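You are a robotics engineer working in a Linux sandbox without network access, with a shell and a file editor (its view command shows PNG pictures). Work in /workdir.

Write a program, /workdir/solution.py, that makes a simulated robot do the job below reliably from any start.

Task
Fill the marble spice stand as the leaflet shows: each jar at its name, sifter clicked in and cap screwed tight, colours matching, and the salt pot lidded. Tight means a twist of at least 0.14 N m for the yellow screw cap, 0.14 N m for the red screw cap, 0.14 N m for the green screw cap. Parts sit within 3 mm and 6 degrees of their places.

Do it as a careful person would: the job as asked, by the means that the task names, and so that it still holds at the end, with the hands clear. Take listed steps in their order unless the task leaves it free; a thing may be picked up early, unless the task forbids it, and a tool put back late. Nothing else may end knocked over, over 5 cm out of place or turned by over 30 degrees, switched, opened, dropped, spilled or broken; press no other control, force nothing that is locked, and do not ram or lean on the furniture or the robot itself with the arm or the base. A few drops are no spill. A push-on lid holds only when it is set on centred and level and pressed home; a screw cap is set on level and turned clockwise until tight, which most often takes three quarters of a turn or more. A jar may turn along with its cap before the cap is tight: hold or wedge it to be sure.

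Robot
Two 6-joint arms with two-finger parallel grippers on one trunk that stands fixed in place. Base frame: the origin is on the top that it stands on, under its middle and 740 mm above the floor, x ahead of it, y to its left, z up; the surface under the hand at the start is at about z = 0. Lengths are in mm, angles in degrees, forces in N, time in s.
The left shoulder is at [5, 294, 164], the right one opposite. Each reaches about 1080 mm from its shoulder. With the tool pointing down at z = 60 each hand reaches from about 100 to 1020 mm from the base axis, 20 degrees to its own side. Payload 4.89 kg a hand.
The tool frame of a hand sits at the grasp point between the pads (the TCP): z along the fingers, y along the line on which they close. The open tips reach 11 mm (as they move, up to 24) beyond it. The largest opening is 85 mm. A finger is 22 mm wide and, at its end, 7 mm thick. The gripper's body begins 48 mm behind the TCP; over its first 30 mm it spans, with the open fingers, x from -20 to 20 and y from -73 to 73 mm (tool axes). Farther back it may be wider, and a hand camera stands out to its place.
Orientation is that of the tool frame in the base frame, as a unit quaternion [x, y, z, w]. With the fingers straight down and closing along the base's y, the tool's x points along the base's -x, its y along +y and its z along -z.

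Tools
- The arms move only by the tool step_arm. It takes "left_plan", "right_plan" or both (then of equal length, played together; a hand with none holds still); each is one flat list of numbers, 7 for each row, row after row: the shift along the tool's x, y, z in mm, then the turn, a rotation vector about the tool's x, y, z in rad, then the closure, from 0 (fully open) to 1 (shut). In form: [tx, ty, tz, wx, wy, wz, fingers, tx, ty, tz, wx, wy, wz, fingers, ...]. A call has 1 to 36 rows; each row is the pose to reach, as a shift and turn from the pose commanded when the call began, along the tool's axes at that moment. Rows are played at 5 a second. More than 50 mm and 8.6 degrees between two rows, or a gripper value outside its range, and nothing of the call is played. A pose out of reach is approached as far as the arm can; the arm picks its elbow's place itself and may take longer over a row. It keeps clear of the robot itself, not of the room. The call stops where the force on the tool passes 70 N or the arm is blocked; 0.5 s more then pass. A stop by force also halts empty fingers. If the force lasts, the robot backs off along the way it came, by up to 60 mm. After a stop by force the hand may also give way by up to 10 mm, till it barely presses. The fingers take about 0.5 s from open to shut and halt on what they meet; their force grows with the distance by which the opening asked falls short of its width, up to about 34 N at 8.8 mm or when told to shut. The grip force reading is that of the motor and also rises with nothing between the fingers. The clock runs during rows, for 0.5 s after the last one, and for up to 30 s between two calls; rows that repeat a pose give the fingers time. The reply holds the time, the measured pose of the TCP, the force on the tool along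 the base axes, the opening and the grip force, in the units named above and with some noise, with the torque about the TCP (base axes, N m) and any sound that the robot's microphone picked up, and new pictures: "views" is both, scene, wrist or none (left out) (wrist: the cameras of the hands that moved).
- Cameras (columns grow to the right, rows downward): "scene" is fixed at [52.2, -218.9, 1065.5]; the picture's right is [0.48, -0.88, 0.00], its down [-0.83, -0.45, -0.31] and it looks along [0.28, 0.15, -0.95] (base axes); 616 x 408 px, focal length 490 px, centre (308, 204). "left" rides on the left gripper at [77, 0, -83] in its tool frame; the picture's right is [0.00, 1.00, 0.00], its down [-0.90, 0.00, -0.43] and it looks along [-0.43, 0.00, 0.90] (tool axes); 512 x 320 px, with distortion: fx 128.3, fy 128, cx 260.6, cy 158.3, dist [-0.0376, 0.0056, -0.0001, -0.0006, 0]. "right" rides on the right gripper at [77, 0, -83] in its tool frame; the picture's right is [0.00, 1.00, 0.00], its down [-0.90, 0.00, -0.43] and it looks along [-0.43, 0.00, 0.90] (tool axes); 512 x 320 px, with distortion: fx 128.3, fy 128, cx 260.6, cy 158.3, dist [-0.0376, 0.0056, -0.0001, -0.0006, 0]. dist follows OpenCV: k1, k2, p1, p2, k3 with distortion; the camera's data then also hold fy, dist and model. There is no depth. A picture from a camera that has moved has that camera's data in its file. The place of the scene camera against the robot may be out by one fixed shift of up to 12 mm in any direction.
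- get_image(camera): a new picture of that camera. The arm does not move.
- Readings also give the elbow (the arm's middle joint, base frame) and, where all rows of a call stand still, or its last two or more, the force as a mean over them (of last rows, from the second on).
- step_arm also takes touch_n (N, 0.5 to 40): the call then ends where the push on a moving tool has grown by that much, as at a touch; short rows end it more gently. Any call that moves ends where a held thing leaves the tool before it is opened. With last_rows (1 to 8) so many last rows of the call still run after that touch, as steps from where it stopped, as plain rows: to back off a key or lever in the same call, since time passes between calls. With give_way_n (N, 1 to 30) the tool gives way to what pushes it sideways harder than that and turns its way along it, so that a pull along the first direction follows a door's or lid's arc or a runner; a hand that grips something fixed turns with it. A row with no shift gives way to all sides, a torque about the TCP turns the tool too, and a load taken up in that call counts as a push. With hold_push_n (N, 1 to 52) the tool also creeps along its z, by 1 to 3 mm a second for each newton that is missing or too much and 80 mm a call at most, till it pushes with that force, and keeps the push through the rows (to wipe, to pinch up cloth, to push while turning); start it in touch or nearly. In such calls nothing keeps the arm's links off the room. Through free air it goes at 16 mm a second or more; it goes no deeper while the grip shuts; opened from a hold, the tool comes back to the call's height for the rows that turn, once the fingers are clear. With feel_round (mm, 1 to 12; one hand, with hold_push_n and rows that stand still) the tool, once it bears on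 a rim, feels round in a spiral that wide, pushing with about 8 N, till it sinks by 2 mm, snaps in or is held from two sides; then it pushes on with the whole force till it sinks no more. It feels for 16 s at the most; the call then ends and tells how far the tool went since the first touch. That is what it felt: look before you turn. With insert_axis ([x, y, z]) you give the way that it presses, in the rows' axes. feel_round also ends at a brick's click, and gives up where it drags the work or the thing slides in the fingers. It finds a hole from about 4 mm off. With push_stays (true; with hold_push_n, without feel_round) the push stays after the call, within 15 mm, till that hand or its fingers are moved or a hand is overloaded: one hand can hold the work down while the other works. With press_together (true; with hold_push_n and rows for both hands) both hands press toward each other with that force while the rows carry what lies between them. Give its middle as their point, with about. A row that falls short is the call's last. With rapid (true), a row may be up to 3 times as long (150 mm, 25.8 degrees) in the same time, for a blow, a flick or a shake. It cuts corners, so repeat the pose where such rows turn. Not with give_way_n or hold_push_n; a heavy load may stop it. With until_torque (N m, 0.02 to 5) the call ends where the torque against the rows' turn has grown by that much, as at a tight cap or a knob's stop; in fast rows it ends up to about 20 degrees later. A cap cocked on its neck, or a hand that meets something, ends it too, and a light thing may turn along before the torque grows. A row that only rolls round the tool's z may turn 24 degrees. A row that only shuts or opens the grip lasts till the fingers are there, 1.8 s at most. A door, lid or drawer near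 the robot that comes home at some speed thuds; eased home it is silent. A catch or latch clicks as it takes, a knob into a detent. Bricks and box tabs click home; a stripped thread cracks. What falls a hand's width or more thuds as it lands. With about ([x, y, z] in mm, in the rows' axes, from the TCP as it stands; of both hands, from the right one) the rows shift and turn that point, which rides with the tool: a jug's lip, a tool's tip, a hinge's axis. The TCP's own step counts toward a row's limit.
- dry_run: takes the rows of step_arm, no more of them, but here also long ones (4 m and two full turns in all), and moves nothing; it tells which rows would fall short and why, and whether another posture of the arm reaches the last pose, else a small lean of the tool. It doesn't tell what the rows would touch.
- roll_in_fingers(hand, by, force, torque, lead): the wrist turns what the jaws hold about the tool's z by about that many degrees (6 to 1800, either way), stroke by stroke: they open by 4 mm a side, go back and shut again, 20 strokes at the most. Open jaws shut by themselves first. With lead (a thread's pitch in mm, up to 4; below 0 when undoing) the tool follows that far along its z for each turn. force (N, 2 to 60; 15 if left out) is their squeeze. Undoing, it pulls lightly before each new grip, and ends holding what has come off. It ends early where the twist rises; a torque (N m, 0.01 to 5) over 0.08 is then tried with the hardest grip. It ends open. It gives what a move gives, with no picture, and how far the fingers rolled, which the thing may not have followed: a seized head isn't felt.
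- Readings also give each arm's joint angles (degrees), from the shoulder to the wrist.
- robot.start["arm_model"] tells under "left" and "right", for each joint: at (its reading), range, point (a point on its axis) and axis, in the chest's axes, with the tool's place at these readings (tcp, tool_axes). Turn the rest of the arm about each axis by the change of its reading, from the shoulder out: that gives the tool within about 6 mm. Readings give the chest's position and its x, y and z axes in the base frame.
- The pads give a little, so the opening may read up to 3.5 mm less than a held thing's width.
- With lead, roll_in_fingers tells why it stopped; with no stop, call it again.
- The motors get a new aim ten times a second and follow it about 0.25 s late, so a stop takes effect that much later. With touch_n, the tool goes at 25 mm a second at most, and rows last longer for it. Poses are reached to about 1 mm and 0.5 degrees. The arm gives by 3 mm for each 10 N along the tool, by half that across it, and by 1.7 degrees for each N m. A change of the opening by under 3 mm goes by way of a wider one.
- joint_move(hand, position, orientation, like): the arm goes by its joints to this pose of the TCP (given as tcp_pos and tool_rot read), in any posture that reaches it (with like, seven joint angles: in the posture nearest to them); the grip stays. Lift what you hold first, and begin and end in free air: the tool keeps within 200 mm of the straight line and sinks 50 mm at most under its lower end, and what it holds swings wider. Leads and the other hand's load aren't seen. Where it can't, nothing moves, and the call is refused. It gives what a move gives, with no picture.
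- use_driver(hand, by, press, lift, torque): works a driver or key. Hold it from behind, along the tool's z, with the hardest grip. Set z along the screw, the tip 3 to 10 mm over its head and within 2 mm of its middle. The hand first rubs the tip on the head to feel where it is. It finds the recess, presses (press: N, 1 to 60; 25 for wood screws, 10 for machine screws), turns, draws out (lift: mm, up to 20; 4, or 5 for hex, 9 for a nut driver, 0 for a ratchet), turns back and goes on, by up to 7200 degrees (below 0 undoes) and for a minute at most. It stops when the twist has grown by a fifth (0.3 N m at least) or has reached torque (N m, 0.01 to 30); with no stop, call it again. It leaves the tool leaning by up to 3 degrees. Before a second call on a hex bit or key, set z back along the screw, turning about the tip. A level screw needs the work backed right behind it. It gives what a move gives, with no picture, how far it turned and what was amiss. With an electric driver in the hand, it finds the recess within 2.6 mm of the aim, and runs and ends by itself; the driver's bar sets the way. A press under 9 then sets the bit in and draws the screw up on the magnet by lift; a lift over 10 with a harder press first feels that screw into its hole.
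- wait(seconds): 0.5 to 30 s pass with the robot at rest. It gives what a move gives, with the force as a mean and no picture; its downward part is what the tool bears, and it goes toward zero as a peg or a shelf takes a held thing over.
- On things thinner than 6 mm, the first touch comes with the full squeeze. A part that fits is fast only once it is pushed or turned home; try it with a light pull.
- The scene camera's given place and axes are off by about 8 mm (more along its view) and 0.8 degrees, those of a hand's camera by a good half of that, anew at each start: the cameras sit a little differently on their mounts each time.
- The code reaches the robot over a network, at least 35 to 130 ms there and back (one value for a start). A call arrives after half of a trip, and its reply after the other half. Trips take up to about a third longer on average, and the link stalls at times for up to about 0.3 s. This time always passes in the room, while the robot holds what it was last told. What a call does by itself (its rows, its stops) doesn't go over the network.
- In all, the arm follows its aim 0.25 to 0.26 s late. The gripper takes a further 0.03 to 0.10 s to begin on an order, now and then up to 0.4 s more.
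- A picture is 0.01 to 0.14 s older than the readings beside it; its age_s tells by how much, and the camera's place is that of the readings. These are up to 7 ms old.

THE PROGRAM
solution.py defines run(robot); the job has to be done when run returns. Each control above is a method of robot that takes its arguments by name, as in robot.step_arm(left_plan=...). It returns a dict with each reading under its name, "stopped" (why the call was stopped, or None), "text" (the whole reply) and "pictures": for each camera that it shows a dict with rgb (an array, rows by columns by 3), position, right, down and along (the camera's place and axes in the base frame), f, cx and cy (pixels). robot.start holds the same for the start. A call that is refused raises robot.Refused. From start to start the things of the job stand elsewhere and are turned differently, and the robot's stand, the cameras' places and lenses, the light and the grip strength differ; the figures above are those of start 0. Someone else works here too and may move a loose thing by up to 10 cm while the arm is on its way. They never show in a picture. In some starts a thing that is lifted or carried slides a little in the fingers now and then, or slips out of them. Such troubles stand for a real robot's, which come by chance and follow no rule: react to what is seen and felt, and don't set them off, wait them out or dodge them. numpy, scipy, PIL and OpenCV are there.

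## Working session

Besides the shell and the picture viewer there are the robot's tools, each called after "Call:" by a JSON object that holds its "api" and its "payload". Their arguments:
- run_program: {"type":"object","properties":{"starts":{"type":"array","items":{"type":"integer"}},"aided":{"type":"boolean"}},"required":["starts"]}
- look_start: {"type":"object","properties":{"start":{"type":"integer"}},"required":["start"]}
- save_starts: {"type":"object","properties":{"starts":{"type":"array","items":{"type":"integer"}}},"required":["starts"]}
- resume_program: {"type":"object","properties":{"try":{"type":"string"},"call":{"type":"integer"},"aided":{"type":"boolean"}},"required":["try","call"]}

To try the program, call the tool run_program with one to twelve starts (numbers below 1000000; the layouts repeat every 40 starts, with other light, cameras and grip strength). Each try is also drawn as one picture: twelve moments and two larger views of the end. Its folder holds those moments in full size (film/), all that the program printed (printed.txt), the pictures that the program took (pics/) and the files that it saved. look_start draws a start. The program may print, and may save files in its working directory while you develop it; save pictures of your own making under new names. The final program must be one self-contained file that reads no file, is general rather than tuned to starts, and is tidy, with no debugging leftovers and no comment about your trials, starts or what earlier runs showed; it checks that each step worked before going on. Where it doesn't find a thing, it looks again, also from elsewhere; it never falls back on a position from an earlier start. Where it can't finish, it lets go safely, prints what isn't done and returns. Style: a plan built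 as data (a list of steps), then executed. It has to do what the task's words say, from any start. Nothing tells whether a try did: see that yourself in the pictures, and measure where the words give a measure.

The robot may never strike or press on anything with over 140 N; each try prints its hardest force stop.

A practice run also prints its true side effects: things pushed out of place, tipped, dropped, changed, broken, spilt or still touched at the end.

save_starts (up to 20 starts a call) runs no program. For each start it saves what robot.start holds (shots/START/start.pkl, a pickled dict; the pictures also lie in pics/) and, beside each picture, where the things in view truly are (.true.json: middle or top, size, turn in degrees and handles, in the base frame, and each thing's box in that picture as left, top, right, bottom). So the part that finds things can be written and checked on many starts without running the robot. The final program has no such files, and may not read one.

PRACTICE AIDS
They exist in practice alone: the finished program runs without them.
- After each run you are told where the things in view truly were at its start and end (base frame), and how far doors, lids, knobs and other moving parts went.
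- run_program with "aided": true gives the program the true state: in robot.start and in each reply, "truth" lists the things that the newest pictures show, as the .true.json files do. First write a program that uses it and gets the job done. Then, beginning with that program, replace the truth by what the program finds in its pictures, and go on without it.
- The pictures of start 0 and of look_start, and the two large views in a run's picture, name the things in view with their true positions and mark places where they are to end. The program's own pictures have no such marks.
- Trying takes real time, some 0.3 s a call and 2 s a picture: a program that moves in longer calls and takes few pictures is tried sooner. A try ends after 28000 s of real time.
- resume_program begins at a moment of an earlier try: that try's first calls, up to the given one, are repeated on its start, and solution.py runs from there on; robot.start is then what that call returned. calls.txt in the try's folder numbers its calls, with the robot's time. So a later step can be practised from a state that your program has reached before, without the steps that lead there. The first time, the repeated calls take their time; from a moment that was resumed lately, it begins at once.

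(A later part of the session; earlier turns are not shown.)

```bash
cd /workdir && ls && wc -l src/*.py
```

```text
dev
lg.sh
mk.sh
mont.py
pics
runs
shots
solution.py
src
src_016
start0
truth.py
v
   91 src/00_head.py
  198 src/10_things.py
  128 src/20_arm.py
  268 src/30_hand.py
  156 src/40_view.py
  204 src/50_search.py
  190 src/55_edges.py
  248 src/60_find.py
  264 src/70_grasp.py
  187 src/80_skills.py
   58 src/90_plan.py
 1992 total
```

```bash
cd /workdir && cat src/00_head.py src/10_things.py src/20_arm.py
```

```text
"""Fill the marble spice stand: jars, sifters, screw caps, salt pot and lid.

Lengths are in mm and angles in degrees.  A pose is a 4 x 4 matrix.  The file holds, in this
order: geometry, the things of the job, the arms, the cameras, the skills and the plan.
"""
import copy
import itertools
from collections import namedtuple
from functools import cached_property, partial

import cv2
import numpy as np
from scipy.ndimage import gaussian_filter1d
from scipy.spatial.transform import Rotation

# ---------------------------------------------------------------------------------- geometry

X, Y, Z = np.eye(3)


class Trouble(Exception):
    """A step did not work out as expected."""


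def unit(v):
    return v / np.maximum(np.linalg.norm(v, axis=-1, keepdims=True), 1e-9)


def turn(axis, degrees):
    return Rotation.from_rotvec(unit(np.asarray(axis, float)) * np.radians(degrees)).as_matrix()


def make_pose(position=(0, 0, 0), axes=None):
    pose = np.eye(4)
    pose[:3, 3] = position
    if axes is not None:
        pose[:3, :3] = axes
    return pose


def small_pose(v):
    """The pose for a shift v[:3] and a rotation vector v[3:] in degrees."""
    return make_pose(v[:3], cv2.Rodrigues(np.radians(np.asarray(v[3:6], float)))[0])


def shifted(pose, shift):
    return make_pose(pose[:3, 3] + shift, pose[:3, :3])


def inverse(pose):
    return make_pose(-pose[:3, :3].T @ pose[:3, 3], pose[:3, :3].T)


def apply(pose, points):
    return np.asarray(points, float) @ pose[:3, :3].T + pose[:3, 3]


def difference(a, b):
    """Shift and rotation vector (degrees) from pose a to pose b, along the axes of a."""
    step = inverse(a) @ b
    return np.r_[step[:3, 3], np.degrees(Rotation.from_matrix(step[:3, :3]).as_rotvec())]


def heading(v):
    return np.degrees(np.arctan2(v[1], v[0]))


def wrapped(degrees, period=360):
    return (degrees + period / 2) % period - period / 2


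def tilt_of(pose):
    return np.degrees(np.arccos(np.clip(pose[2, 2], -1, 1)))


def level(pose):
    """The same pose with its z axis swung upright the shortest way."""
    swing = turn(np.cross(pose[:3, 2], Z) + 1e-9 * X, tilt_of(pose))
    return make_pose(pose[:3, 3], swing @ pose[:3, :3])


def pointing_down(yaw, pitch=0.0):
    """Tool axes with the camera behind the heading yaw and the fingers pitched toward it."""
    return turn(Z, yaw) @ turn(Y, -pitch) @ np.diag([-1.0, 1.0, -1.0])


def ring(count, offset=0.0):
    angles = (np.arange(count) + offset) * 2 * np.pi / count
    return np.c_[np.cos(angles), np.sin(angles), np.zeros(count)]


# ------------------------------------------------------------------------ the things of the job

# A thing's frame has its origin in the middle of its foot and z along its axis.  A piece is an
# upright cylinder or square prism.  A grip has a width, a height on the axis, a distance from the
# finger tips and the step by which it can be turned; the first is the one to fit the thing with.
# The seat is the height of the foot above the counter once the thing is fitted.  On its way there
# the thing meets its guide lead_in above the seat, and it comes to rest at most resting above it.
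Piece = namedtuple('Piece', 'square radius bottom top')
Grip = namedtuple('Grip', 'width height depth step')
Kind = namedtuple('Kind', 'name pieces grips seat lead_in resting')
Solid = namedtuple('Solid', 'pose half round')

JAR = Kind('jar', [Piece(True, 22, 0, 72), Piece(False, 18, 72, 88)],
           [Grip(44, 55, 14, 90), Grip(36, 82, 6, 15), Grip(44, 30, 14, 90)], 14, 26, 8)
POT = Kind('pot', [Piece(False, 22, 0, 55)], [Grip(44, 43, 12, 15)], 14, 26, 8)
CAP = Kind('cap', [Piece(False, 22, 0, 20)], [Grip(44, 12, 8, 15)], 90, 15, 7)
SIFTER = Kind('sifter', [Piece(False, 14, 0, 7), Piece(False, 18, 7, 10)],
              [Grip(36, 8.5, 3.7, 15)], 95, 7, 4.5)
LID = Kind('lid', [Piece(False, 16.5, 0, 8), Piece(False, 23, 8, 14), Piece(False, 9, 14, 28)],
           [Grip(18, 23.5, 7, 15)], 61, 8, 4)

SPICE_PAINTS = {'yellow': 'ochre', 'red': 'red', 'green': 'olive'}
NECK_BORE, POT_BORE = 15.5, 18.5
LABEL_HEIGHT, LABEL_HALF = 45.8, (16.3, 9.3)

STAND_HALF = np.array([155.0, 40.0, 20.0])
STAND_TOP = 40.0
POCKETS = {'yellow': -112.5, 'red': -37.5, 'green': 37.5, 'blue': 112.5}
STRIP_Y, STRIP_HALF = -33.0, (21.9, 3.8)
BOARD_TOP = 8.0
BOARD_HALVES = {'left': np.array([110.0, 95.0, 0.0]), 'right': np.array([120.0, 110.0, 0.0])}
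DISH_HALF = np.array([65.0, 102.0, 16.0])
LEAFLET_WIDTH, LEAFLET_LENGTH, LEAFLET_LEAN = 420.0, 297.0, 27.0


def box(low, high, frame=np.eye(4)):
    low, high = np.array(low, float), np.array(high, float)
    return Solid(frame @ make_pose((low + high) / 2), (high - low) / 2, False)


def rod(a, b, radius):
    a, b = np.array(a, float), np.array(b, float)
    along = unit(b - a)
    across = unit(np.cross(Y, along))
    axes = np.c_[across, np.cross(along, across), along]
    half = np.array([radius, radius, np.linalg.norm(b - a) / 2])
    return Solid(make_pose((a + b) / 2, axes), half, True)


class Solids:
    """Boxes and cylinders that stand in the way of the robot or of its view."""

    def __init__(self, solids):
        self.middles = np.array([s.pose[:3, 3] for s in solids])
        self.axes = np.array([s.pose[:3, :3] for s in solids])
        self.halves = np.array([s.half for s in solids])
        self.round = np.array([s.round for s in solids])

    def gaps(self, balls):
        """How far each of the balls (rows of x, y, z, radius) stays from the nearest solid."""
        local = (balls[None, :, :3] - self.middles[:, None]) @ self.axes
        out = np.abs(local) - self.halves[:, None]
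        radial = np.hypot(local[self.round, :, 0], local[self.round, :, 1])
        out[self.round, :, 0] = radial - self.halves[self.round, :1]
        out[self.round, :, 1] = -1e3
        distance = np.linalg.norm(np.maximum(out, 0), axis=2) + np.minimum(out.max(axis=2), 0)
        return distance.min(axis=0) - balls[:, 3]

    def hide(self, eye, points):
        """Whether the line of sight from eye to each of the points runs through a solid."""
        start = (eye - self.middles[:, None]) @ self.axes
        step = (points - eye) @ self.axes + 1e-9
        ends = (np.array([-1, 1])[:, None, None, None] * self.halves[:, None] - start) / step
        enter, leave = ends.min(axis=0).max(axis=2), ends.max(axis=0).min(axis=2)
        nearest = -(start * step)[..., :2].sum(axis=2) / (step[..., :2] ** 2).sum(axis=2)
        nearest = np.minimum(np.maximum(nearest, np.maximum(enter, 0)), np.minimum(leave, 1))
        radial = np.linalg.norm((start + nearest[..., None] * step)[..., :2], axis=2)
        inside = ~self.round[:, None] | (radial < self.halves[:, :1])
        return ((np.maximum(enter, 0) < np.minimum(leave, 1)) & inside).any(axis=0)


class Part:
    """A loose part; pose is None as long as it is not found, and tried lists earlier grasps."""

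    def __init__(self, name, kind, colour):
        self.name, self.kind, self.colour = name, kind, colour
        self.paint = SPICE_PAINTS[colour] if kind is JAR else colour
        self.pocket = 'blue' if kind is LID else colour
        self.pose, self.flat, self.fitted = None, False, False
        self.tried = []

    @property
    def height(self):
        return self.kind.pieces[-1].top

    @property
    def middle(self):
        return apply(self.pose, Z * self.height / 2)

    def solids(self, pose):
        return [Solid(pose @ make_pose(Z * (p.bottom + p.top) / 2),
                      np.array([p.radius, p.radius, (p.top - p.bottom) / 2]), not p.square)
                for p in self.kind.pieces]

    def corners(self):
        """Points along the edges of the part, in its own frame."""
        points = []
        for piece in self.kind.pieces:
            outline = ring(16)
            if piece.square:
                outline /= np.abs(outline).max(axis=1, keepdims=True)
            points += [outline * piece.radius + Z * z for z in (piece.bottom, piece.top)]
        return np.vstack(points)

    def balls(self):
        corners = self.corners()[::2]
        return np.c_[corners, np.zeros(len(corners))]

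    def lowest(self, pose):
        return apply(pose, self.corners())[:, 2].min()


class Room:
    """What is known of the counter and of all that stands on it."""

    def __init__(self):
        self.stand = None
        self.leaflet = None
        self.dish = None
        self.boards = {}
        self.touched = []
        self.left_wall = 580.0
        parts = [Part(f'{spice} jar', JAR, colour) for spice, colour in
                 (('turmeric', 'yellow'), ('paprika', 'red'), ('parsley', 'green'))]
        parts += [Part(f'{colour} {kind.name}', kind, colour)
                  for kind in (SIFTER, CAP) for colour in ('yellow', 'red', 'green')]
        parts += [Part('salt pot', POT, 'blue'), Part('salt pot lid', LID, 'brown')]
        self.parts = {part.name: part for part in parts}
        self.play = {colour: np.eye(4) for colour in POCKETS}

    def seat(self, part):
        """The pose of the part when fitted, given how its jar or pot sits in the pocket."""
        place = make_pose((POCKETS[part.pocket], 0, part.kind.seat))
        return self.stand @ place @ self.play[part.pocket]

    def loose_parts(self):
        return [part for part in self.parts.values() if part.pose is not None and not part.fitted]

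    def stack(self, part):
        """The parts that are fitted in the same pocket, from the bottom up."""
        return [p for p in self.parts.values() if p.fitted and p.pocket == part.pocket]

    def under(self, part):
        """The parts that this one lies on, if it lies on top of its jar or pot."""
        near = np.linalg.norm(part.pose[:3, 3] - self.seat(part)[:3, 3]) < 25
        return self.stack(part) if near else []

    def place_stand(self, pose):
        self.stand = pose
        for part in self.parts.values():
            if part.fitted:
                part.pose = self.seat(part)

    def beside_boards(self, points):
        """How far points lie outside the boards, seen from above; below zero on a board."""
        slabs = [Solid(pose, BOARD_HALVES[side] + Z * 1e3, False)
                 for side, pose in self.boards.items()]
        return Solids(slabs).gaps(np.c_[points, np.zeros(len(points))])

    def ground(self, points, margin=0.0):
        return np.where(self.beside_boards(points) < margin, BOARD_TOP, 0.0)

    def furniture(self):
        solids = [box((-400, self.left_wall, -50), (900, 1200, 1500)),
                  box((685, -1200, -50), (1200, 1200, 1500)),
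                  rod((0, 0, 0), (0, 0, 90), 55),
                  box((-130, -26, 80), (75, 26, 108)),
                  rod((0, 0, 100), (-200, 0, 800), 20)]
        if self.leaflet is not None:
            half = LEAFLET_WIDTH / 2
            face = self.leaflet @ make_pose(axes=turn(Y, LEAFLET_LEAN))
            solids += [box((0, -half, 0), (30, half, LEAFLET_LENGTH), face),
                       box((0, -half, 0), (193, half, 6), self.leaflet),
                       box((90, -half, 0), (193, half, 170), self.leaflet)]
        if self.dish is not None:
            solids.append(box(-DISH_HALF * [1, 1, 0], DISH_HALF * [1, 1, 2], self.dish))
        return solids + self.touched

    def obstacles(self, without=()):
        solids = self.furniture()
        if self.stand is not None and 'stand' not in without:
            solids.append(Solid(self.stand @ make_pose(Z * STAND_HALF[2]), STAND_HALF, False))
        for part in self.parts.values():
            if part.pose is not None and part not in without:
                solids += part.solids(part.pose)
        return Solids(solids)


# -------------------------------------------------------------------------------- the arm model

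MIRROR = {'left': np.array([1.0, -1.0, 1.0]), 'right': np.ones(3)}
SHOULDER = np.array([60.0, -420.0, 164.0])
UPPER_ARM, FOREARM, WRIST_OFFSET, WRIST_LINK, TOOL_LENGTH = 425.0, 392.0, 134.0, 100.0, 242.0
JOINT_LOW = np.array([-166, -92, 8, -60, 20, -168])
JOINT_HIGH = np.array([166, 108, 162.5, 265, 160, 168])
OPEN = 85.0
BASES = {side: np.array([(*(SHOULDER * mirror)[:2], z, 65 if z < 60 else 51)
                         for z in (0, 24, 48, 78, 108, 138, 168, 198)])
         for side, mirror in MIRROR.items()}
# The robot keeps these balls, which stand for the open hand, a margin away from its own body.
GUARDED = np.array([(x, side * y, 10.6, 0) for x in (-11, 11) for y in (42.5, 49.5)
                    for side in (1, -1)]
                   + [(0, 57, -47, 21), (0, -57, -47, 21), (0, 0, -95, 47), (0, 0, -135, 42),
                      (82, 0, -105, 18)])
SELF_MARGIN, ARM_MARGIN = 40.0, 36.0


def joints_for(side, pose):
    """Joint angles that put the tool at pose with the elbow up, or None if there are none."""
    mirror = MIRROR[side]
    x, z = pose[:3, 0] * mirror, pose[:3, 2] * mirror
    wrist = pose[:3, 3] * mirror - TOOL_LENGTH * z - SHOULDER
    radius = np.hypot(wrist[0], wrist[1])
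    if radius <= WRIST_OFFSET:
        return None
    pan = np.arctan2(wrist[1], wrist[0]) - np.arcsin(WRIST_OFFSET / radius)
    ahead, aside = np.array([[np.cos(pan), np.sin(pan), 0], [-np.sin(pan), np.cos(pan), 0]])
    link = unit(np.cross(z, aside))
    end = wrist - WRIST_LINK * link
    out, up = end @ ahead, end[2]
    cosine = (out ** 2 + up ** 2 - UPPER_ARM ** 2 - FOREARM ** 2) / (2 * UPPER_ARM * FOREARM)
    if abs(cosine) > 1:
        return None
    elbow = np.arccos(cosine)
    lift = np.arctan2(out, up) - np.arctan2(FOREARM * np.sin(elbow), UPPER_ARM + FOREARM * cosine)
    joints = np.degrees([pan, lift, elbow, lift + elbow + np.arctan2(link[2], link @ ahead),
                         np.arccos(z @ aside), np.arctan2(np.cross(x, link) @ z, -link @ x)])
    return joints if np.all((joints > JOINT_LOW) & (joints < JOINT_HIGH)) else None


def tip_reach(width):
    """How far the finger tips reach beyond the tool's centre at this opening."""
    return 57.15 * np.sqrt(1 - (width / 114.3 - 0.1) ** 2) - 32.8


def finger_balls(width):
    tip = tip_reach(width)
    return np.array([(x, side * (width / 2 + radius), tip - back, radius)
                     for side in (1, -1) for x in (-7.5, 0, 7.5)
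                     for back, radius in ((3.5, 3.5), (12, 4), (22, 5), (33, 6))])


def knuckle_balls(width):
    """The inner links, which come nearer together than the fingers do."""
    return np.array([(x, side * (width / 2 + out), tip_reach(width) - back, 6)
                     for side in (1, -1) for x in (-14, 0, 14) for back, out in ((58, 6), (70, 2))])


def palm_balls(width):
    balls = [(0, 0, -68, 20), (0, 0, -100, 44), (0, 0, -135, 42), (-42, 0, -105, 15),
             (58, 0, -108, 10), (82, 0, -96, 20)]
    for side in (1, -1):
        balls += [(0, side * (width / 2 + 13), tip_reach(width) - 48, 14),
                  (0, side * 24, -68, 20), (0, side * (45 + width / 10), -60, 20)]
    return np.array(balls, float)


def place_balls(pose, balls):
    return np.c_[apply(pose, balls[:, :3]), balls[:, 3]]


def ball_gap(a, b):
    distance = np.linalg.norm(a[:, None, :3] - b[None, :, :3], axis=2)
    return (distance - a[:, None, 3] - b[None, :, 3]).min()


class Posture:
    """An arm at given joint angles, as balls in the base frame."""

    def __init__(self, side, joints, width):
        pan, lift, elbow, bend, swing, roll = np.radians(joints)
        self.joints, mirror = joints, MIRROR[side]
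        self.other_base = BASES[side] * [1, -1, 1, 1]
        ahead, aside = np.array([[np.cos(pan), np.sin(pan), 0], [-np.sin(pan), np.cos(pan), 0]])
        knee = SHOULDER + UPPER_ARM * (np.sin(lift) * ahead + np.cos(lift) * Z)
        end = knee + FOREARM * (np.sin(lift + elbow) * ahead + np.cos(lift + elbow) * Z)
        link = np.cos(bend - lift - elbow) * ahead + np.sin(bend - lift - elbow) * Z
        wrist = end + WRIST_LINK * link + WRIST_OFFSET * aside
        z = np.cos(swing) * aside + np.sin(swing) * np.cross(aside, link)
        x = -np.cos(roll) * link + np.sin(roll) * np.cross(link, z)

        def chain(a, b, radius, count):
            share = np.linspace(0, 1, count)[:, None]
            return np.c_[(a + share * (b - a)) * mirror, np.full(count, radius)]

        self.tool = make_pose((wrist + TOOL_LENGTH * z) * mirror,
                              np.c_[x * mirror, np.cross(z * mirror, x * mirror), z * mirror])
        self.upper_arm = chain(SHOULDER + 138 * aside, knee + 138 * aside, 52, 18)
        self.post = np.vstack([BASES[side], self.upper_arm])
        self.hull = chain(SHOULDER + 138 * aside, knee + 138 * aside, 82, 8)
        self.housing = chain(SHOULDER + 60 * aside, SHOULDER + 150 * aside, 60, 4)
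        self.forearm = np.vstack([chain(knee + 27 * aside, knee + 147 * aside, 56, 4),
                                  chain(knee + 7 * aside, end + 7 * aside, 39, 12)])
        self.wrist = np.vstack([chain(end - 13 * aside, end + 127 * aside, 40, 5),
                                chain(wrist - 110 * link, wrist + 10 * link, 40, 5),
                                chain(wrist - 20 * z, wrist + 70 * z, 40, 4)])
        self.palm = place_balls(self.tool, palm_balls(width))
        self.fingers = place_balls(self.tool, finger_balls(width))
        self.front = np.vstack([self.wrist, place_balls(self.tool, GUARDED)])
        self.links = np.vstack([self.upper_arm, self.housing, self.forearm, self.front])

    def self_gap(self):
        """Room left before the hand comes nearer to the robot's body than it is allowed to."""
        return min(ball_gap(self.front, self.post) - SELF_MARGIN,
                   ball_gap(self.front, self.housing) - 10,
                   ball_gap(self.links, self.other_base) - SELF_MARGIN - 2)

    def gap_to(self, other):
        return ball_gap(self.links, other.links) - ARM_MARGIN

    def room_gap(self, obstacles):
        arm = np.vstack([self.hull, self.forearm, self.wrist, self.palm])
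        return min(obstacles.gaps(arm).min() - 8, obstacles.gaps(self.fingers).min(),
                   (arm[:, 2] - arm[:, 3]).min() - BOARD_TOP - 6)
```

```bash
cd /workdir && cat src/30_hand.py src/40_view.py
```

```text
# ------------------------------------------------------------------------------ moving the hands

ROW_SHIFT, ROW_TURN, CALL_ROWS, CALL_TURN = 42.0, 7.5, 34, 160.0
CRUISE = 122.0          # fingers and loads travel at this height, above all loose things
TRAVEL_GAP = 12.0


def rows_needed(a, b, shift=ROW_SHIFT):
    step = difference(a, b)
    return max(np.linalg.norm(step[:3]) / shift, np.linalg.norm(step[3:]) / ROW_TURN)


def straight(a, b, shift=ROW_SHIFT):
    """Poses on the straight way from a to b, one for each row."""
    count, step = int(rows_needed(a, b, shift)) + 1, difference(a, b)
    return [a @ small_pose(step * i / count) for i in range(1, count + 1)]


def backed(pose, distance):
    return pose @ make_pose(-Z * distance)


def thinned(poses):
    """Those poses after the first that are needed as rows."""
    kept = poses[:1]
    for pose, following in zip(poses[1:], poses[2:]):
        if rows_needed(kept[-1], following) > 1:
            kept.append(pose)
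    return kept[1:] + poses[-1:]


class Rig:
    """The robot, its latest readings and the room as it knows it."""

    def __init__(self, robot):
        self.robot, self.reading = robot, dict(robot.start)
        self.room = Room()
        self.left, self.right = Hand(self, 'left'), Hand(self, 'right')
        self.left.other, self.right.other = self.right, self.left
        self.hands = [self.left, self.right]

    def call(self, control, **arguments):
        try:
            reply = getattr(self.robot, control)(**arguments)
        except self.robot.Refused as refusal:
            raise Trouble(f'{control} was refused: {refusal}') from refusal
        self.reading.update(reply)
        for hand in self.hands:
            hand.width = min(hand.read('grip_width'), OPEN)
        return reply


class Hand:
    """One arm with its gripper and camera; load is the part held and hold its pose in the tool."""

    def __init__(self, rig, side):
        self.rig, self.room, self.side, self.other = rig, rig.room, side, None
        self.width = self.opening = OPEN
        self.load, self.hold, self.grip = None, None, None
        self.mount = np.zeros(6)

    def read(self, name):
        return self.rig.reading[f'{self.side}_{name}']

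    @property
    def pose(self):
        axes = Rotation.from_quat(self.read('tool_rot')).as_matrix()
        return make_pose(self.read('tcp_pos'), axes)

    @property
    def posture(self):
        return Posture(self.side, np.delete(self.read('joint angles'), 2), self.width)

    def bearing_of(self, point):
        return heading(point - SHOULDER * MIRROR[self.side])

    def distance_to(self, point):
        return np.linalg.norm((point - SHOULDER * MIRROR[self.side])[:2])

    def supposing(self, width, load=None, hold=None):
        """A copy of the hand with another opening and load, to plan with."""
        hand = copy.copy(self)
        hand.width, hand.load, hand.hold = width, load, hold
        return hand

    def posture_at(self, pose):
        joints = joints_for(self.side, pose)
        return None if joints is None else Posture(self.side, joints, self.width)

    def postures_to(self, start, goal):
        """Postures along a straight way, or None if a part of it is out of reach."""
        postures = [self.posture_at(pose) for pose in straight(start, goal, 20)]
        return None if None in postures else postures

    def underside(self, pose):
        """Height of the lowest point of fingers and load with the tool at pose."""
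        low = (place_balls(pose, finger_balls(self.width)) @ [0, 0, 1, -1]).min()
        return min(low, self.load.lowest(pose @ self.hold)) if self.load else low

    def clear(self, postures, obstacles, gap, spare=0.0):
        """Whether arm and load keep gap to the obstacles, and spare to the robot, throughout."""
        for posture in postures:
            if posture is None or posture.self_gap() < spare or posture.room_gap(obstacles) < gap:
                return False
            if self.load:
                balls = place_balls(posture.tool @ self.hold, self.load.balls())
                if min(obstacles.gaps(balls).min(), ball_gap(balls, posture.post)) < gap:
                    return False
        return True

    def can_pass(self, poses, obstacles, gap=2.0):
        """Whether the straight ways from each of the poses to the next are clear."""
        ways = (self.postures_to(a, b) for a, b in zip(poses, poses[1:]))
        return (self.clear([self.posture_at(poses[-1]), self.posture_at(poses[0])], obstacles, gap)
                and all(way and self.clear(way, obstacles, gap) for way in ways))

    def raised(self, pose, height=CRUISE):
        return shifted(pose, Z * max(height - self.underside(pose), 0))

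    def swing(self, a, b):
        """Postures from a to b with all joints turning evenly."""
        count = int(np.abs(b.joints - a.joints) @ [1, 1, 1, 0.5, 0.5, 0.3] / 1.5) + 1
        return [Posture(self.side, a.joints + (b.joints - a.joints) * i / count, self.width)
                for i in range(1, count + 1)]

    def perches(self):
        """Postures high over the counter, to rest in or to pass through; the first is home."""
        mirror = MIRROR[self.side]
        for height, radius, bearing in itertools.product(
                (300, 440, 600), (380, 520), (0, 25, -25, 50, -50, 75, -75, 100, -100)):
            place = (SHOULDER * [1, 1, 0] + radius * turn(Z, bearing) @ X + height * Z) * mirror
            posture = self.posture_at(make_pose(place, pointing_down(bearing * mirror[1])))
            if posture and abs(place[1]) < 780:
                yield posture

    def routes(self, goal, avoid=None):
        """Clear ways that lead up, across and down to goal, each as a list of postures."""
        obstacles, here = self.room.obstacles([self.load]), self.posture

        def free(postures, gap, spare):
            return (postures is not None and self.clear(postures[1::2], obstacles, gap, spare)
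                    and not (avoid and any(p.gap_to(avoid) < 0 for p in postures[3::3])))

        if not self.clear([self.posture_at(goal)], obstacles, 2):
            return
        legs = []
        for height in (CRUISE, 180, 280):
            top = self.raised(goal, height)
            up = self.postures_to(self.pose, self.raised(self.pose, height))
            down, over = self.postures_to(top, goal), self.posture_at(top)
            if over and free(down, 2, 0):
                legs.append(([here] + (up if free(up, -2, -3) else []), [over] + down))
        for perch, (up, down) in itertools.product([None, *self.perches()], legs):
            stops = [up[-1], perch, down[0]] if perch else [up[-1], down[0]]
            across = [p for a, b in zip(stops, stops[1:]) for p in self.swing(a, b)]
            gap = min(TRAVEL_GAP, *(p.room_gap(obstacles) - 2 for p in (up[-1], down[0])))
            spare = min(TRAVEL_GAP, *(p.self_gap() - 1 for p in (up[-1], down[0])))
            if free(across, gap, spare):
                yield up + across + down[1:]

    def refuges(self, postures, margin=0.0):
        """Postures that leave room for the other arm in all of these; None stands for staying."""
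        def gap(mine):
            return min(p.gap_to(mine) for p in postures)

        here, obstacles = self.posture, self.room.obstacles([self.load])
        if gap(here) > margin:
            return [None]
        gaps = {perch: gap(perch) for perch in self.perches() if self.clear([perch], obstacles, 12)}
        return sorted((perch for perch in gaps if gaps[perch] > margin), key=lambda perch:
                      np.abs(perch.joints - here.joints)[:3].sum() - 4 * min(gaps[perch], 80))

    def has_room(self, poses):
        """Whether the other arm could keep well away from this one at all of these poses."""
        return bool(self.other.refuges([self.posture_at(pose) for pose in poses], 15))

    def follow(self, way):
        self.play(thinned([posture.tool for posture in way]))

    def retire(self, perch):
        """Go to the perch if that can be done with the other arm where it is."""
        way = next(self.routes(perch.tool, self.other.posture), None)
        if way:
            self.follow(way)
        return way is not None

    def give_way(self, postures):
        """Leave room for the other arm in all of these postures; tells whether that worked."""
        return any(perch is None or self.retire(perch) for perch in self.refuges(postures)[:6])

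    def claim(self, poses):
        """Have the other arm leave room for this one at all of these poses."""
        postures = [posture for posture in map(self.posture_at, poses) if posture]
        if postures and not self.other.give_way(postures):
            raise Trouble(f'the {self.other.side} arm cannot get out of the way')

    def play(self, poses, **options):
        """Run the tool through poses.  Gives the last reply; only a touch may end it early."""
        while True:
            here = self.pose
            rows = [difference(here, pose) for pose in poses[:CALL_ROWS]]
            rows = list(itertools.takewhile(lambda r: np.linalg.norm(r[3:]) < CALL_TURN, rows))
            plan = [float(number) for row in rows + rows[-1:]
                    for number in (*row[:3], *np.radians(row[3:]), 1 - self.opening / OPEN)]
            reply = self.rig.call('step_arm', **{f'{self.side}_plan': plan}, **options)
            if self.load and self.width < self.grip.width - 6:
                part, self.load = self.load, None
                part.pose, part.flat = make_pose(self.pose[:3, 3] * [1, 1, 0]), False
                raise Trouble(f'the {part.name} has left the fingers')
            if options and (reply['stopped'] or len(rows) == len(poses)):
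                return reply
            if reply['stopped'] or rows_needed(self.pose, poses[len(rows) - 1]) > 0.4:
                raise Trouble(f'the {self.side} arm was held up: {reply["stopped"]}')
            poses = poses[len(rows):]
            if not poses:
                return reply

    def reach(self, goal, onward=()):
        """Go to goal if there is a clear way, with room made for the poses that follow it."""
        ahead = [posture for posture in map(self.posture_at, onward) if posture]
        for way in itertools.islice(self.routes(goal), 8):
            if self.other.give_way(way[::-3] + ahead):
                self.follow(way)
                return True
        return False

    def travel(self, goal, onward=()):
        """Go to goal, by way of both arms' homes if they block each other."""
        if not self.reach(goal, onward):
            for hand in (self, self.other, self):
                hand.retire(next(hand.perches()))
            if not self.reach(goal, onward):
                raise Trouble(f'there is no clear way for the {self.side} hand')

    def slide(self, goal, shift=ROW_SHIFT, **options):
        """Go straight to goal."""
        self.claim(straight(self.pose, goal, 20))
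        return self.play(straight(self.pose, goal, shift), **options)

    def settle(self, goal):
        """Go straight to goal and correct what is left of the way."""
        for _ in range(4):
            self.slide(goal)
            step = difference(self.pose, goal)
            if np.linalg.norm(step[:2]) < 0.7 and np.linalg.norm(step[3:]) < 0.5:
                return

    def feel(self, goal, force=5.0, shift=ROW_SHIFT):
        """Go slowly toward goal; tells whether something was touched on the way."""
        return bool(self.slide(goal, shift, touch_n=force)['stopped'])

    def lower(self, goal):
        if self.feel(goal):
            raise Trouble(f'the {self.side} hand has touched something on its way down')

    def withdraw(self, back=0.0):
        """Go back along the fingers and then up to cruising height."""
        poses = [self.pose, backed(self.pose, back)]
        poses.append(self.raised(poses[-1]))
        poses = straight(*poses[:2], 15) + straight(*poses[1:])
        self.claim(poses)
        self.play(poses)

    def set_fingers(self, opening):
        self.opening = float(np.clip(opening, 0, OPEN))
        self.play([self.pose] * 2)


# ---------------------------------------------------------------------------------------- views

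CAMERA = np.array([77.0, 0.0, -83.0])
CAMERA_AXES = np.array([[0, -0.903, -0.43], [1, 0, 0], [0, -0.43, 0.903]])

# For each paint: the hues at which it sets in, is full, begins to fade and is gone, and the
# saturations at which it sets in and is full.
PAINTS = {'yellow': ((38, 42, 64, 74), (0.12, 0.3)), 'ochre': ((22, 28, 42, 50), (0.45, 0.62)),
          'red': ((-24, -12, 14, 20), (0.12, 0.35)), 'green': ((75, 95, 150, 170), (0.08, 0.25)),
          'blue': ((195, 208, 232, 250), (0.1, 0.3)), 'brown': ((6, 15, 31, 36), (0.06, 0.2)),
          'olive': ((43, 53, 95, 115), (0.08, 0.2))}


def ramp(values, low, high):
    return np.clip((values - low) / (high - low), 0, 1)


def grid(xs, ys, z):
    return np.stack(np.meshgrid(xs, ys, [z], indexing='ij'), axis=-1)[:, :, 0].astype(float)


def pick_up(image, pixels):
    """The values of an image at an array of pixels with two leading axes."""
    return cv2.remap(image, pixels.astype(np.float32), None, cv2.INTER_LINEAR)


def hand_solids(width):
    """Fingers, knuckles and palm in the tool's frame, as far as they block the hand's camera."""
    tip, solids = tip_reach(width), [box((-38, -45, -150), (38, 45, -62))]
    for side in (1, -1):
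        mirror = np.diag([1.0, side, 1.0, 1.0])
        solids += [box((-11.5, width / 2, tip - 40), (11.5, width / 2 + 8, tip + 0.5), mirror),
                   box((-15, width / 2 + 2, tip - 58), (15, width / 2 + 24, tip - 34), mirror),
                   box((-20, width / 2, -90), (20, 54 + width / 4, tip - 52), mirror),
                   box((-20, 8 + width / 5, -90), (20, 50, tip - 66), mirror)]
    return solids


class Outlook:
    """Where things show to a hand's camera when the tool is at a given pose."""

    def __init__(self, hand, tool, posture):
        picture = hand.rig.robot.start['pictures'][hand.side]
        self.rows, self.columns = picture['rgb'].shape[:2]
        self.lens = picture['f'], picture['fy'], picture['cx'], picture['cy'], picture['dist']
        self.tool, self.mount = tool, hand.mount
        self.nominal = tool @ make_pose(CAMERA, CAMERA_AXES)
        self.arms = np.vstack([posture.post, posture.housing, posture.forearm,
                               BASES[hand.other.side]])
        self.fingers = [Solid(tool @ s.pose, s.half, False) for s in hand_solids(hand.width)]
        load = hand.load.solids(tool @ hand.hold) if hand.load else []
        self.in_front = Solids(self.fingers + load)

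    def camera(self, mount=None):
        return self.nominal @ small_pose(self.mount if mount is None else mount)

    @property
    def eye(self):
        return self.camera()[:3, 3]

    def pixels(self, points, mount=None):
        """Columns and rows at which points show; far outside the picture if they do not."""
        local = apply(inverse(self.camera(mount)), points)
        depth = np.maximum(local[..., 2], np.hypot(local[..., 0], local[..., 1]) / 3.2 + 1e-6)
        x, y = local[..., 0] / depth, local[..., 1] / depth
        fx, fy, cx, cy, (k1, k2, p1, p2, _) = self.lens
        r2 = x * x + y * y
        scale = 1 + k1 * r2 + k2 * r2 * r2
        return np.stack([fx * (x * scale + 2 * p1 * x * y + p2 * (r2 + 2 * x * x)) + cx,
                         fy * (y * scale + 2 * p2 * x * y + p1 * (r2 + 2 * y * y)) + cy], axis=-1)

    def sees(self, points, obstacles=None):
        """Whether points lie in the picture with nothing that is known in front of them."""
        pixels, eye = self.pixels(points), self.eye
        seen = np.all((pixels > 3) & (pixels < [self.columns - 4, self.rows - 4]), axis=1)
        seen[seen] = ~self.in_front.hide(eye, points[seen])
        rays, balls = points[seen] - eye, self.arms[:, :3] - eye
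        along = unit(rays) @ balls.T
        missed = (balls ** 2).sum(axis=1) - along ** 2 > self.arms[:, 3] ** 2
        reach = np.linalg.norm(rays, axis=1, keepdims=True)
        seen[seen] = (missed | (along < 0) | (along > reach)).all(axis=1)
        if obstacles is not None:
            seen[seen] = ~obstacles.hide(eye, points[seen])
        return seen


class View(Outlook):
    """A new picture from a hand's camera."""

    def __init__(self, hand):
        picture = hand.rig.call('get_image', camera=hand.side)['pictures'][hand.side]
        super().__init__(hand, hand.pose, hand.posture)
        axes = Rotation.from_matrix(np.c_[picture['right'], picture['down'], picture['along']])
        self.nominal[:3, :3] = axes.as_matrix()
        self.arms = np.vstack([self.arms, hand.other.posture.links, hand.other.posture.palm])
        self.side, self.rgb, self.layers = hand.side, np.asarray(picture['rgb'], np.float32), {}

    def of_load(self):
        """The same view, with the load as a thing to look at rather than as a hindrance."""
        view = copy.copy(self)
        view.in_front = Solids(self.fingers)
        vars(view).pop('unblocked', None)
        return view

    @cached_property
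    def unblocked(self):
        """An image that is 1 where the robot does not block the view."""
        rows, columns = self.rows, self.columns
        fx, fy, cx, cy, distortion = self.lens
        pixels = grid(np.arange(3.5, columns, 8), np.arange(3.5, rows, 8), 0)
        rays = cv2.undistortPoints(pixels[..., :2].reshape(-1, 1, 2),
                                   np.array([[fx, 0, cx], [0, fy, cy], [0, 0, 1]]), distortion)
        rays = unit(np.c_[rays[:, 0], np.ones(len(rays))])
        seen = self.sees(apply(self.camera(), rays * 900)).reshape(pixels.shape[:2]).T
        return ramp(cv2.resize(seen.astype(np.float32), (columns, rows)), 0.5, 1)

    @cached_property
    def hsv(self):
        """Hue, saturation and value, scaled so that the counter is a grey of value 1."""
        counter = grid(range(60, 441, 20), range(-480, 481, 20), 0).reshape(-1, 3)
        counter = counter[self.sees(counter)]
        colours = pick_up(self.rgb, self.pixels(counter)[None])[0] if len(counter) else []
        greys = [c + 1 for c in colours if np.ptp(c) < 0.28 * c.max()] or [np.full(3, 80.0)]
        cast = np.median([c / c.mean() for c in greys], axis=0)
        grey = cast * np.median(np.mean(greys, axis=1))
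        balanced = np.minimum(self.rgb / grey, 255 / grey.max())    # overexposed channels end alike
        hue, saturation, value = cv2.split(cv2.cvtColor(balanced.astype(np.float32),
                                                        cv2.COLOR_RGB2HSV))
        return (hue + 60) % 360 - 60, saturation, value

    def layer(self, paint):
        """An image of how much each pixel looks like this paint, from 0 to 1.

        White is lighter than the counter as a whole, pale is lighter than what lies around it.
        """
        if paint not in self.layers:
            hue, saturation, value = self.hsv
            if paint == 'white':
                layer = ramp(value * (1 - saturation), 1.0, 1.7) * ramp(saturation, 0.35, 0.2)
            elif paint == 'light':
                layer = np.log(np.clip(value, 0.6, 1.8)) * (1 - self.layer('white'))
            elif paint == 'pale':
                pale = cv2.GaussianBlur(value * (1 - saturation), (0, 0), 0.6)
                ground = cv2.blur(cv2.morphologyEx(pale, cv2.MORPH_OPEN, np.ones((23, 23))), (9, 9))
                layer = ramp(pale / (ground + 0.25), 1.05, 1.6) * ramp(saturation, 0.4, 0.22)
            else:
                hues, saturations = PAINTS[paint]
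                layer = (ramp(hue, *hues[:2]) * ramp(hue, hues[3], hues[2])
                         * ramp(saturation, *saturations))
                strength = layer * saturation * value
                fringe = 0.2 * cv2.dilate(strength, np.ones((5, 5)))
                layer = layer * ramp(strength - fringe, 0.05, 0.18)
            self.layers[paint] = layer.astype(np.float32)
        return self.layers[paint]
```

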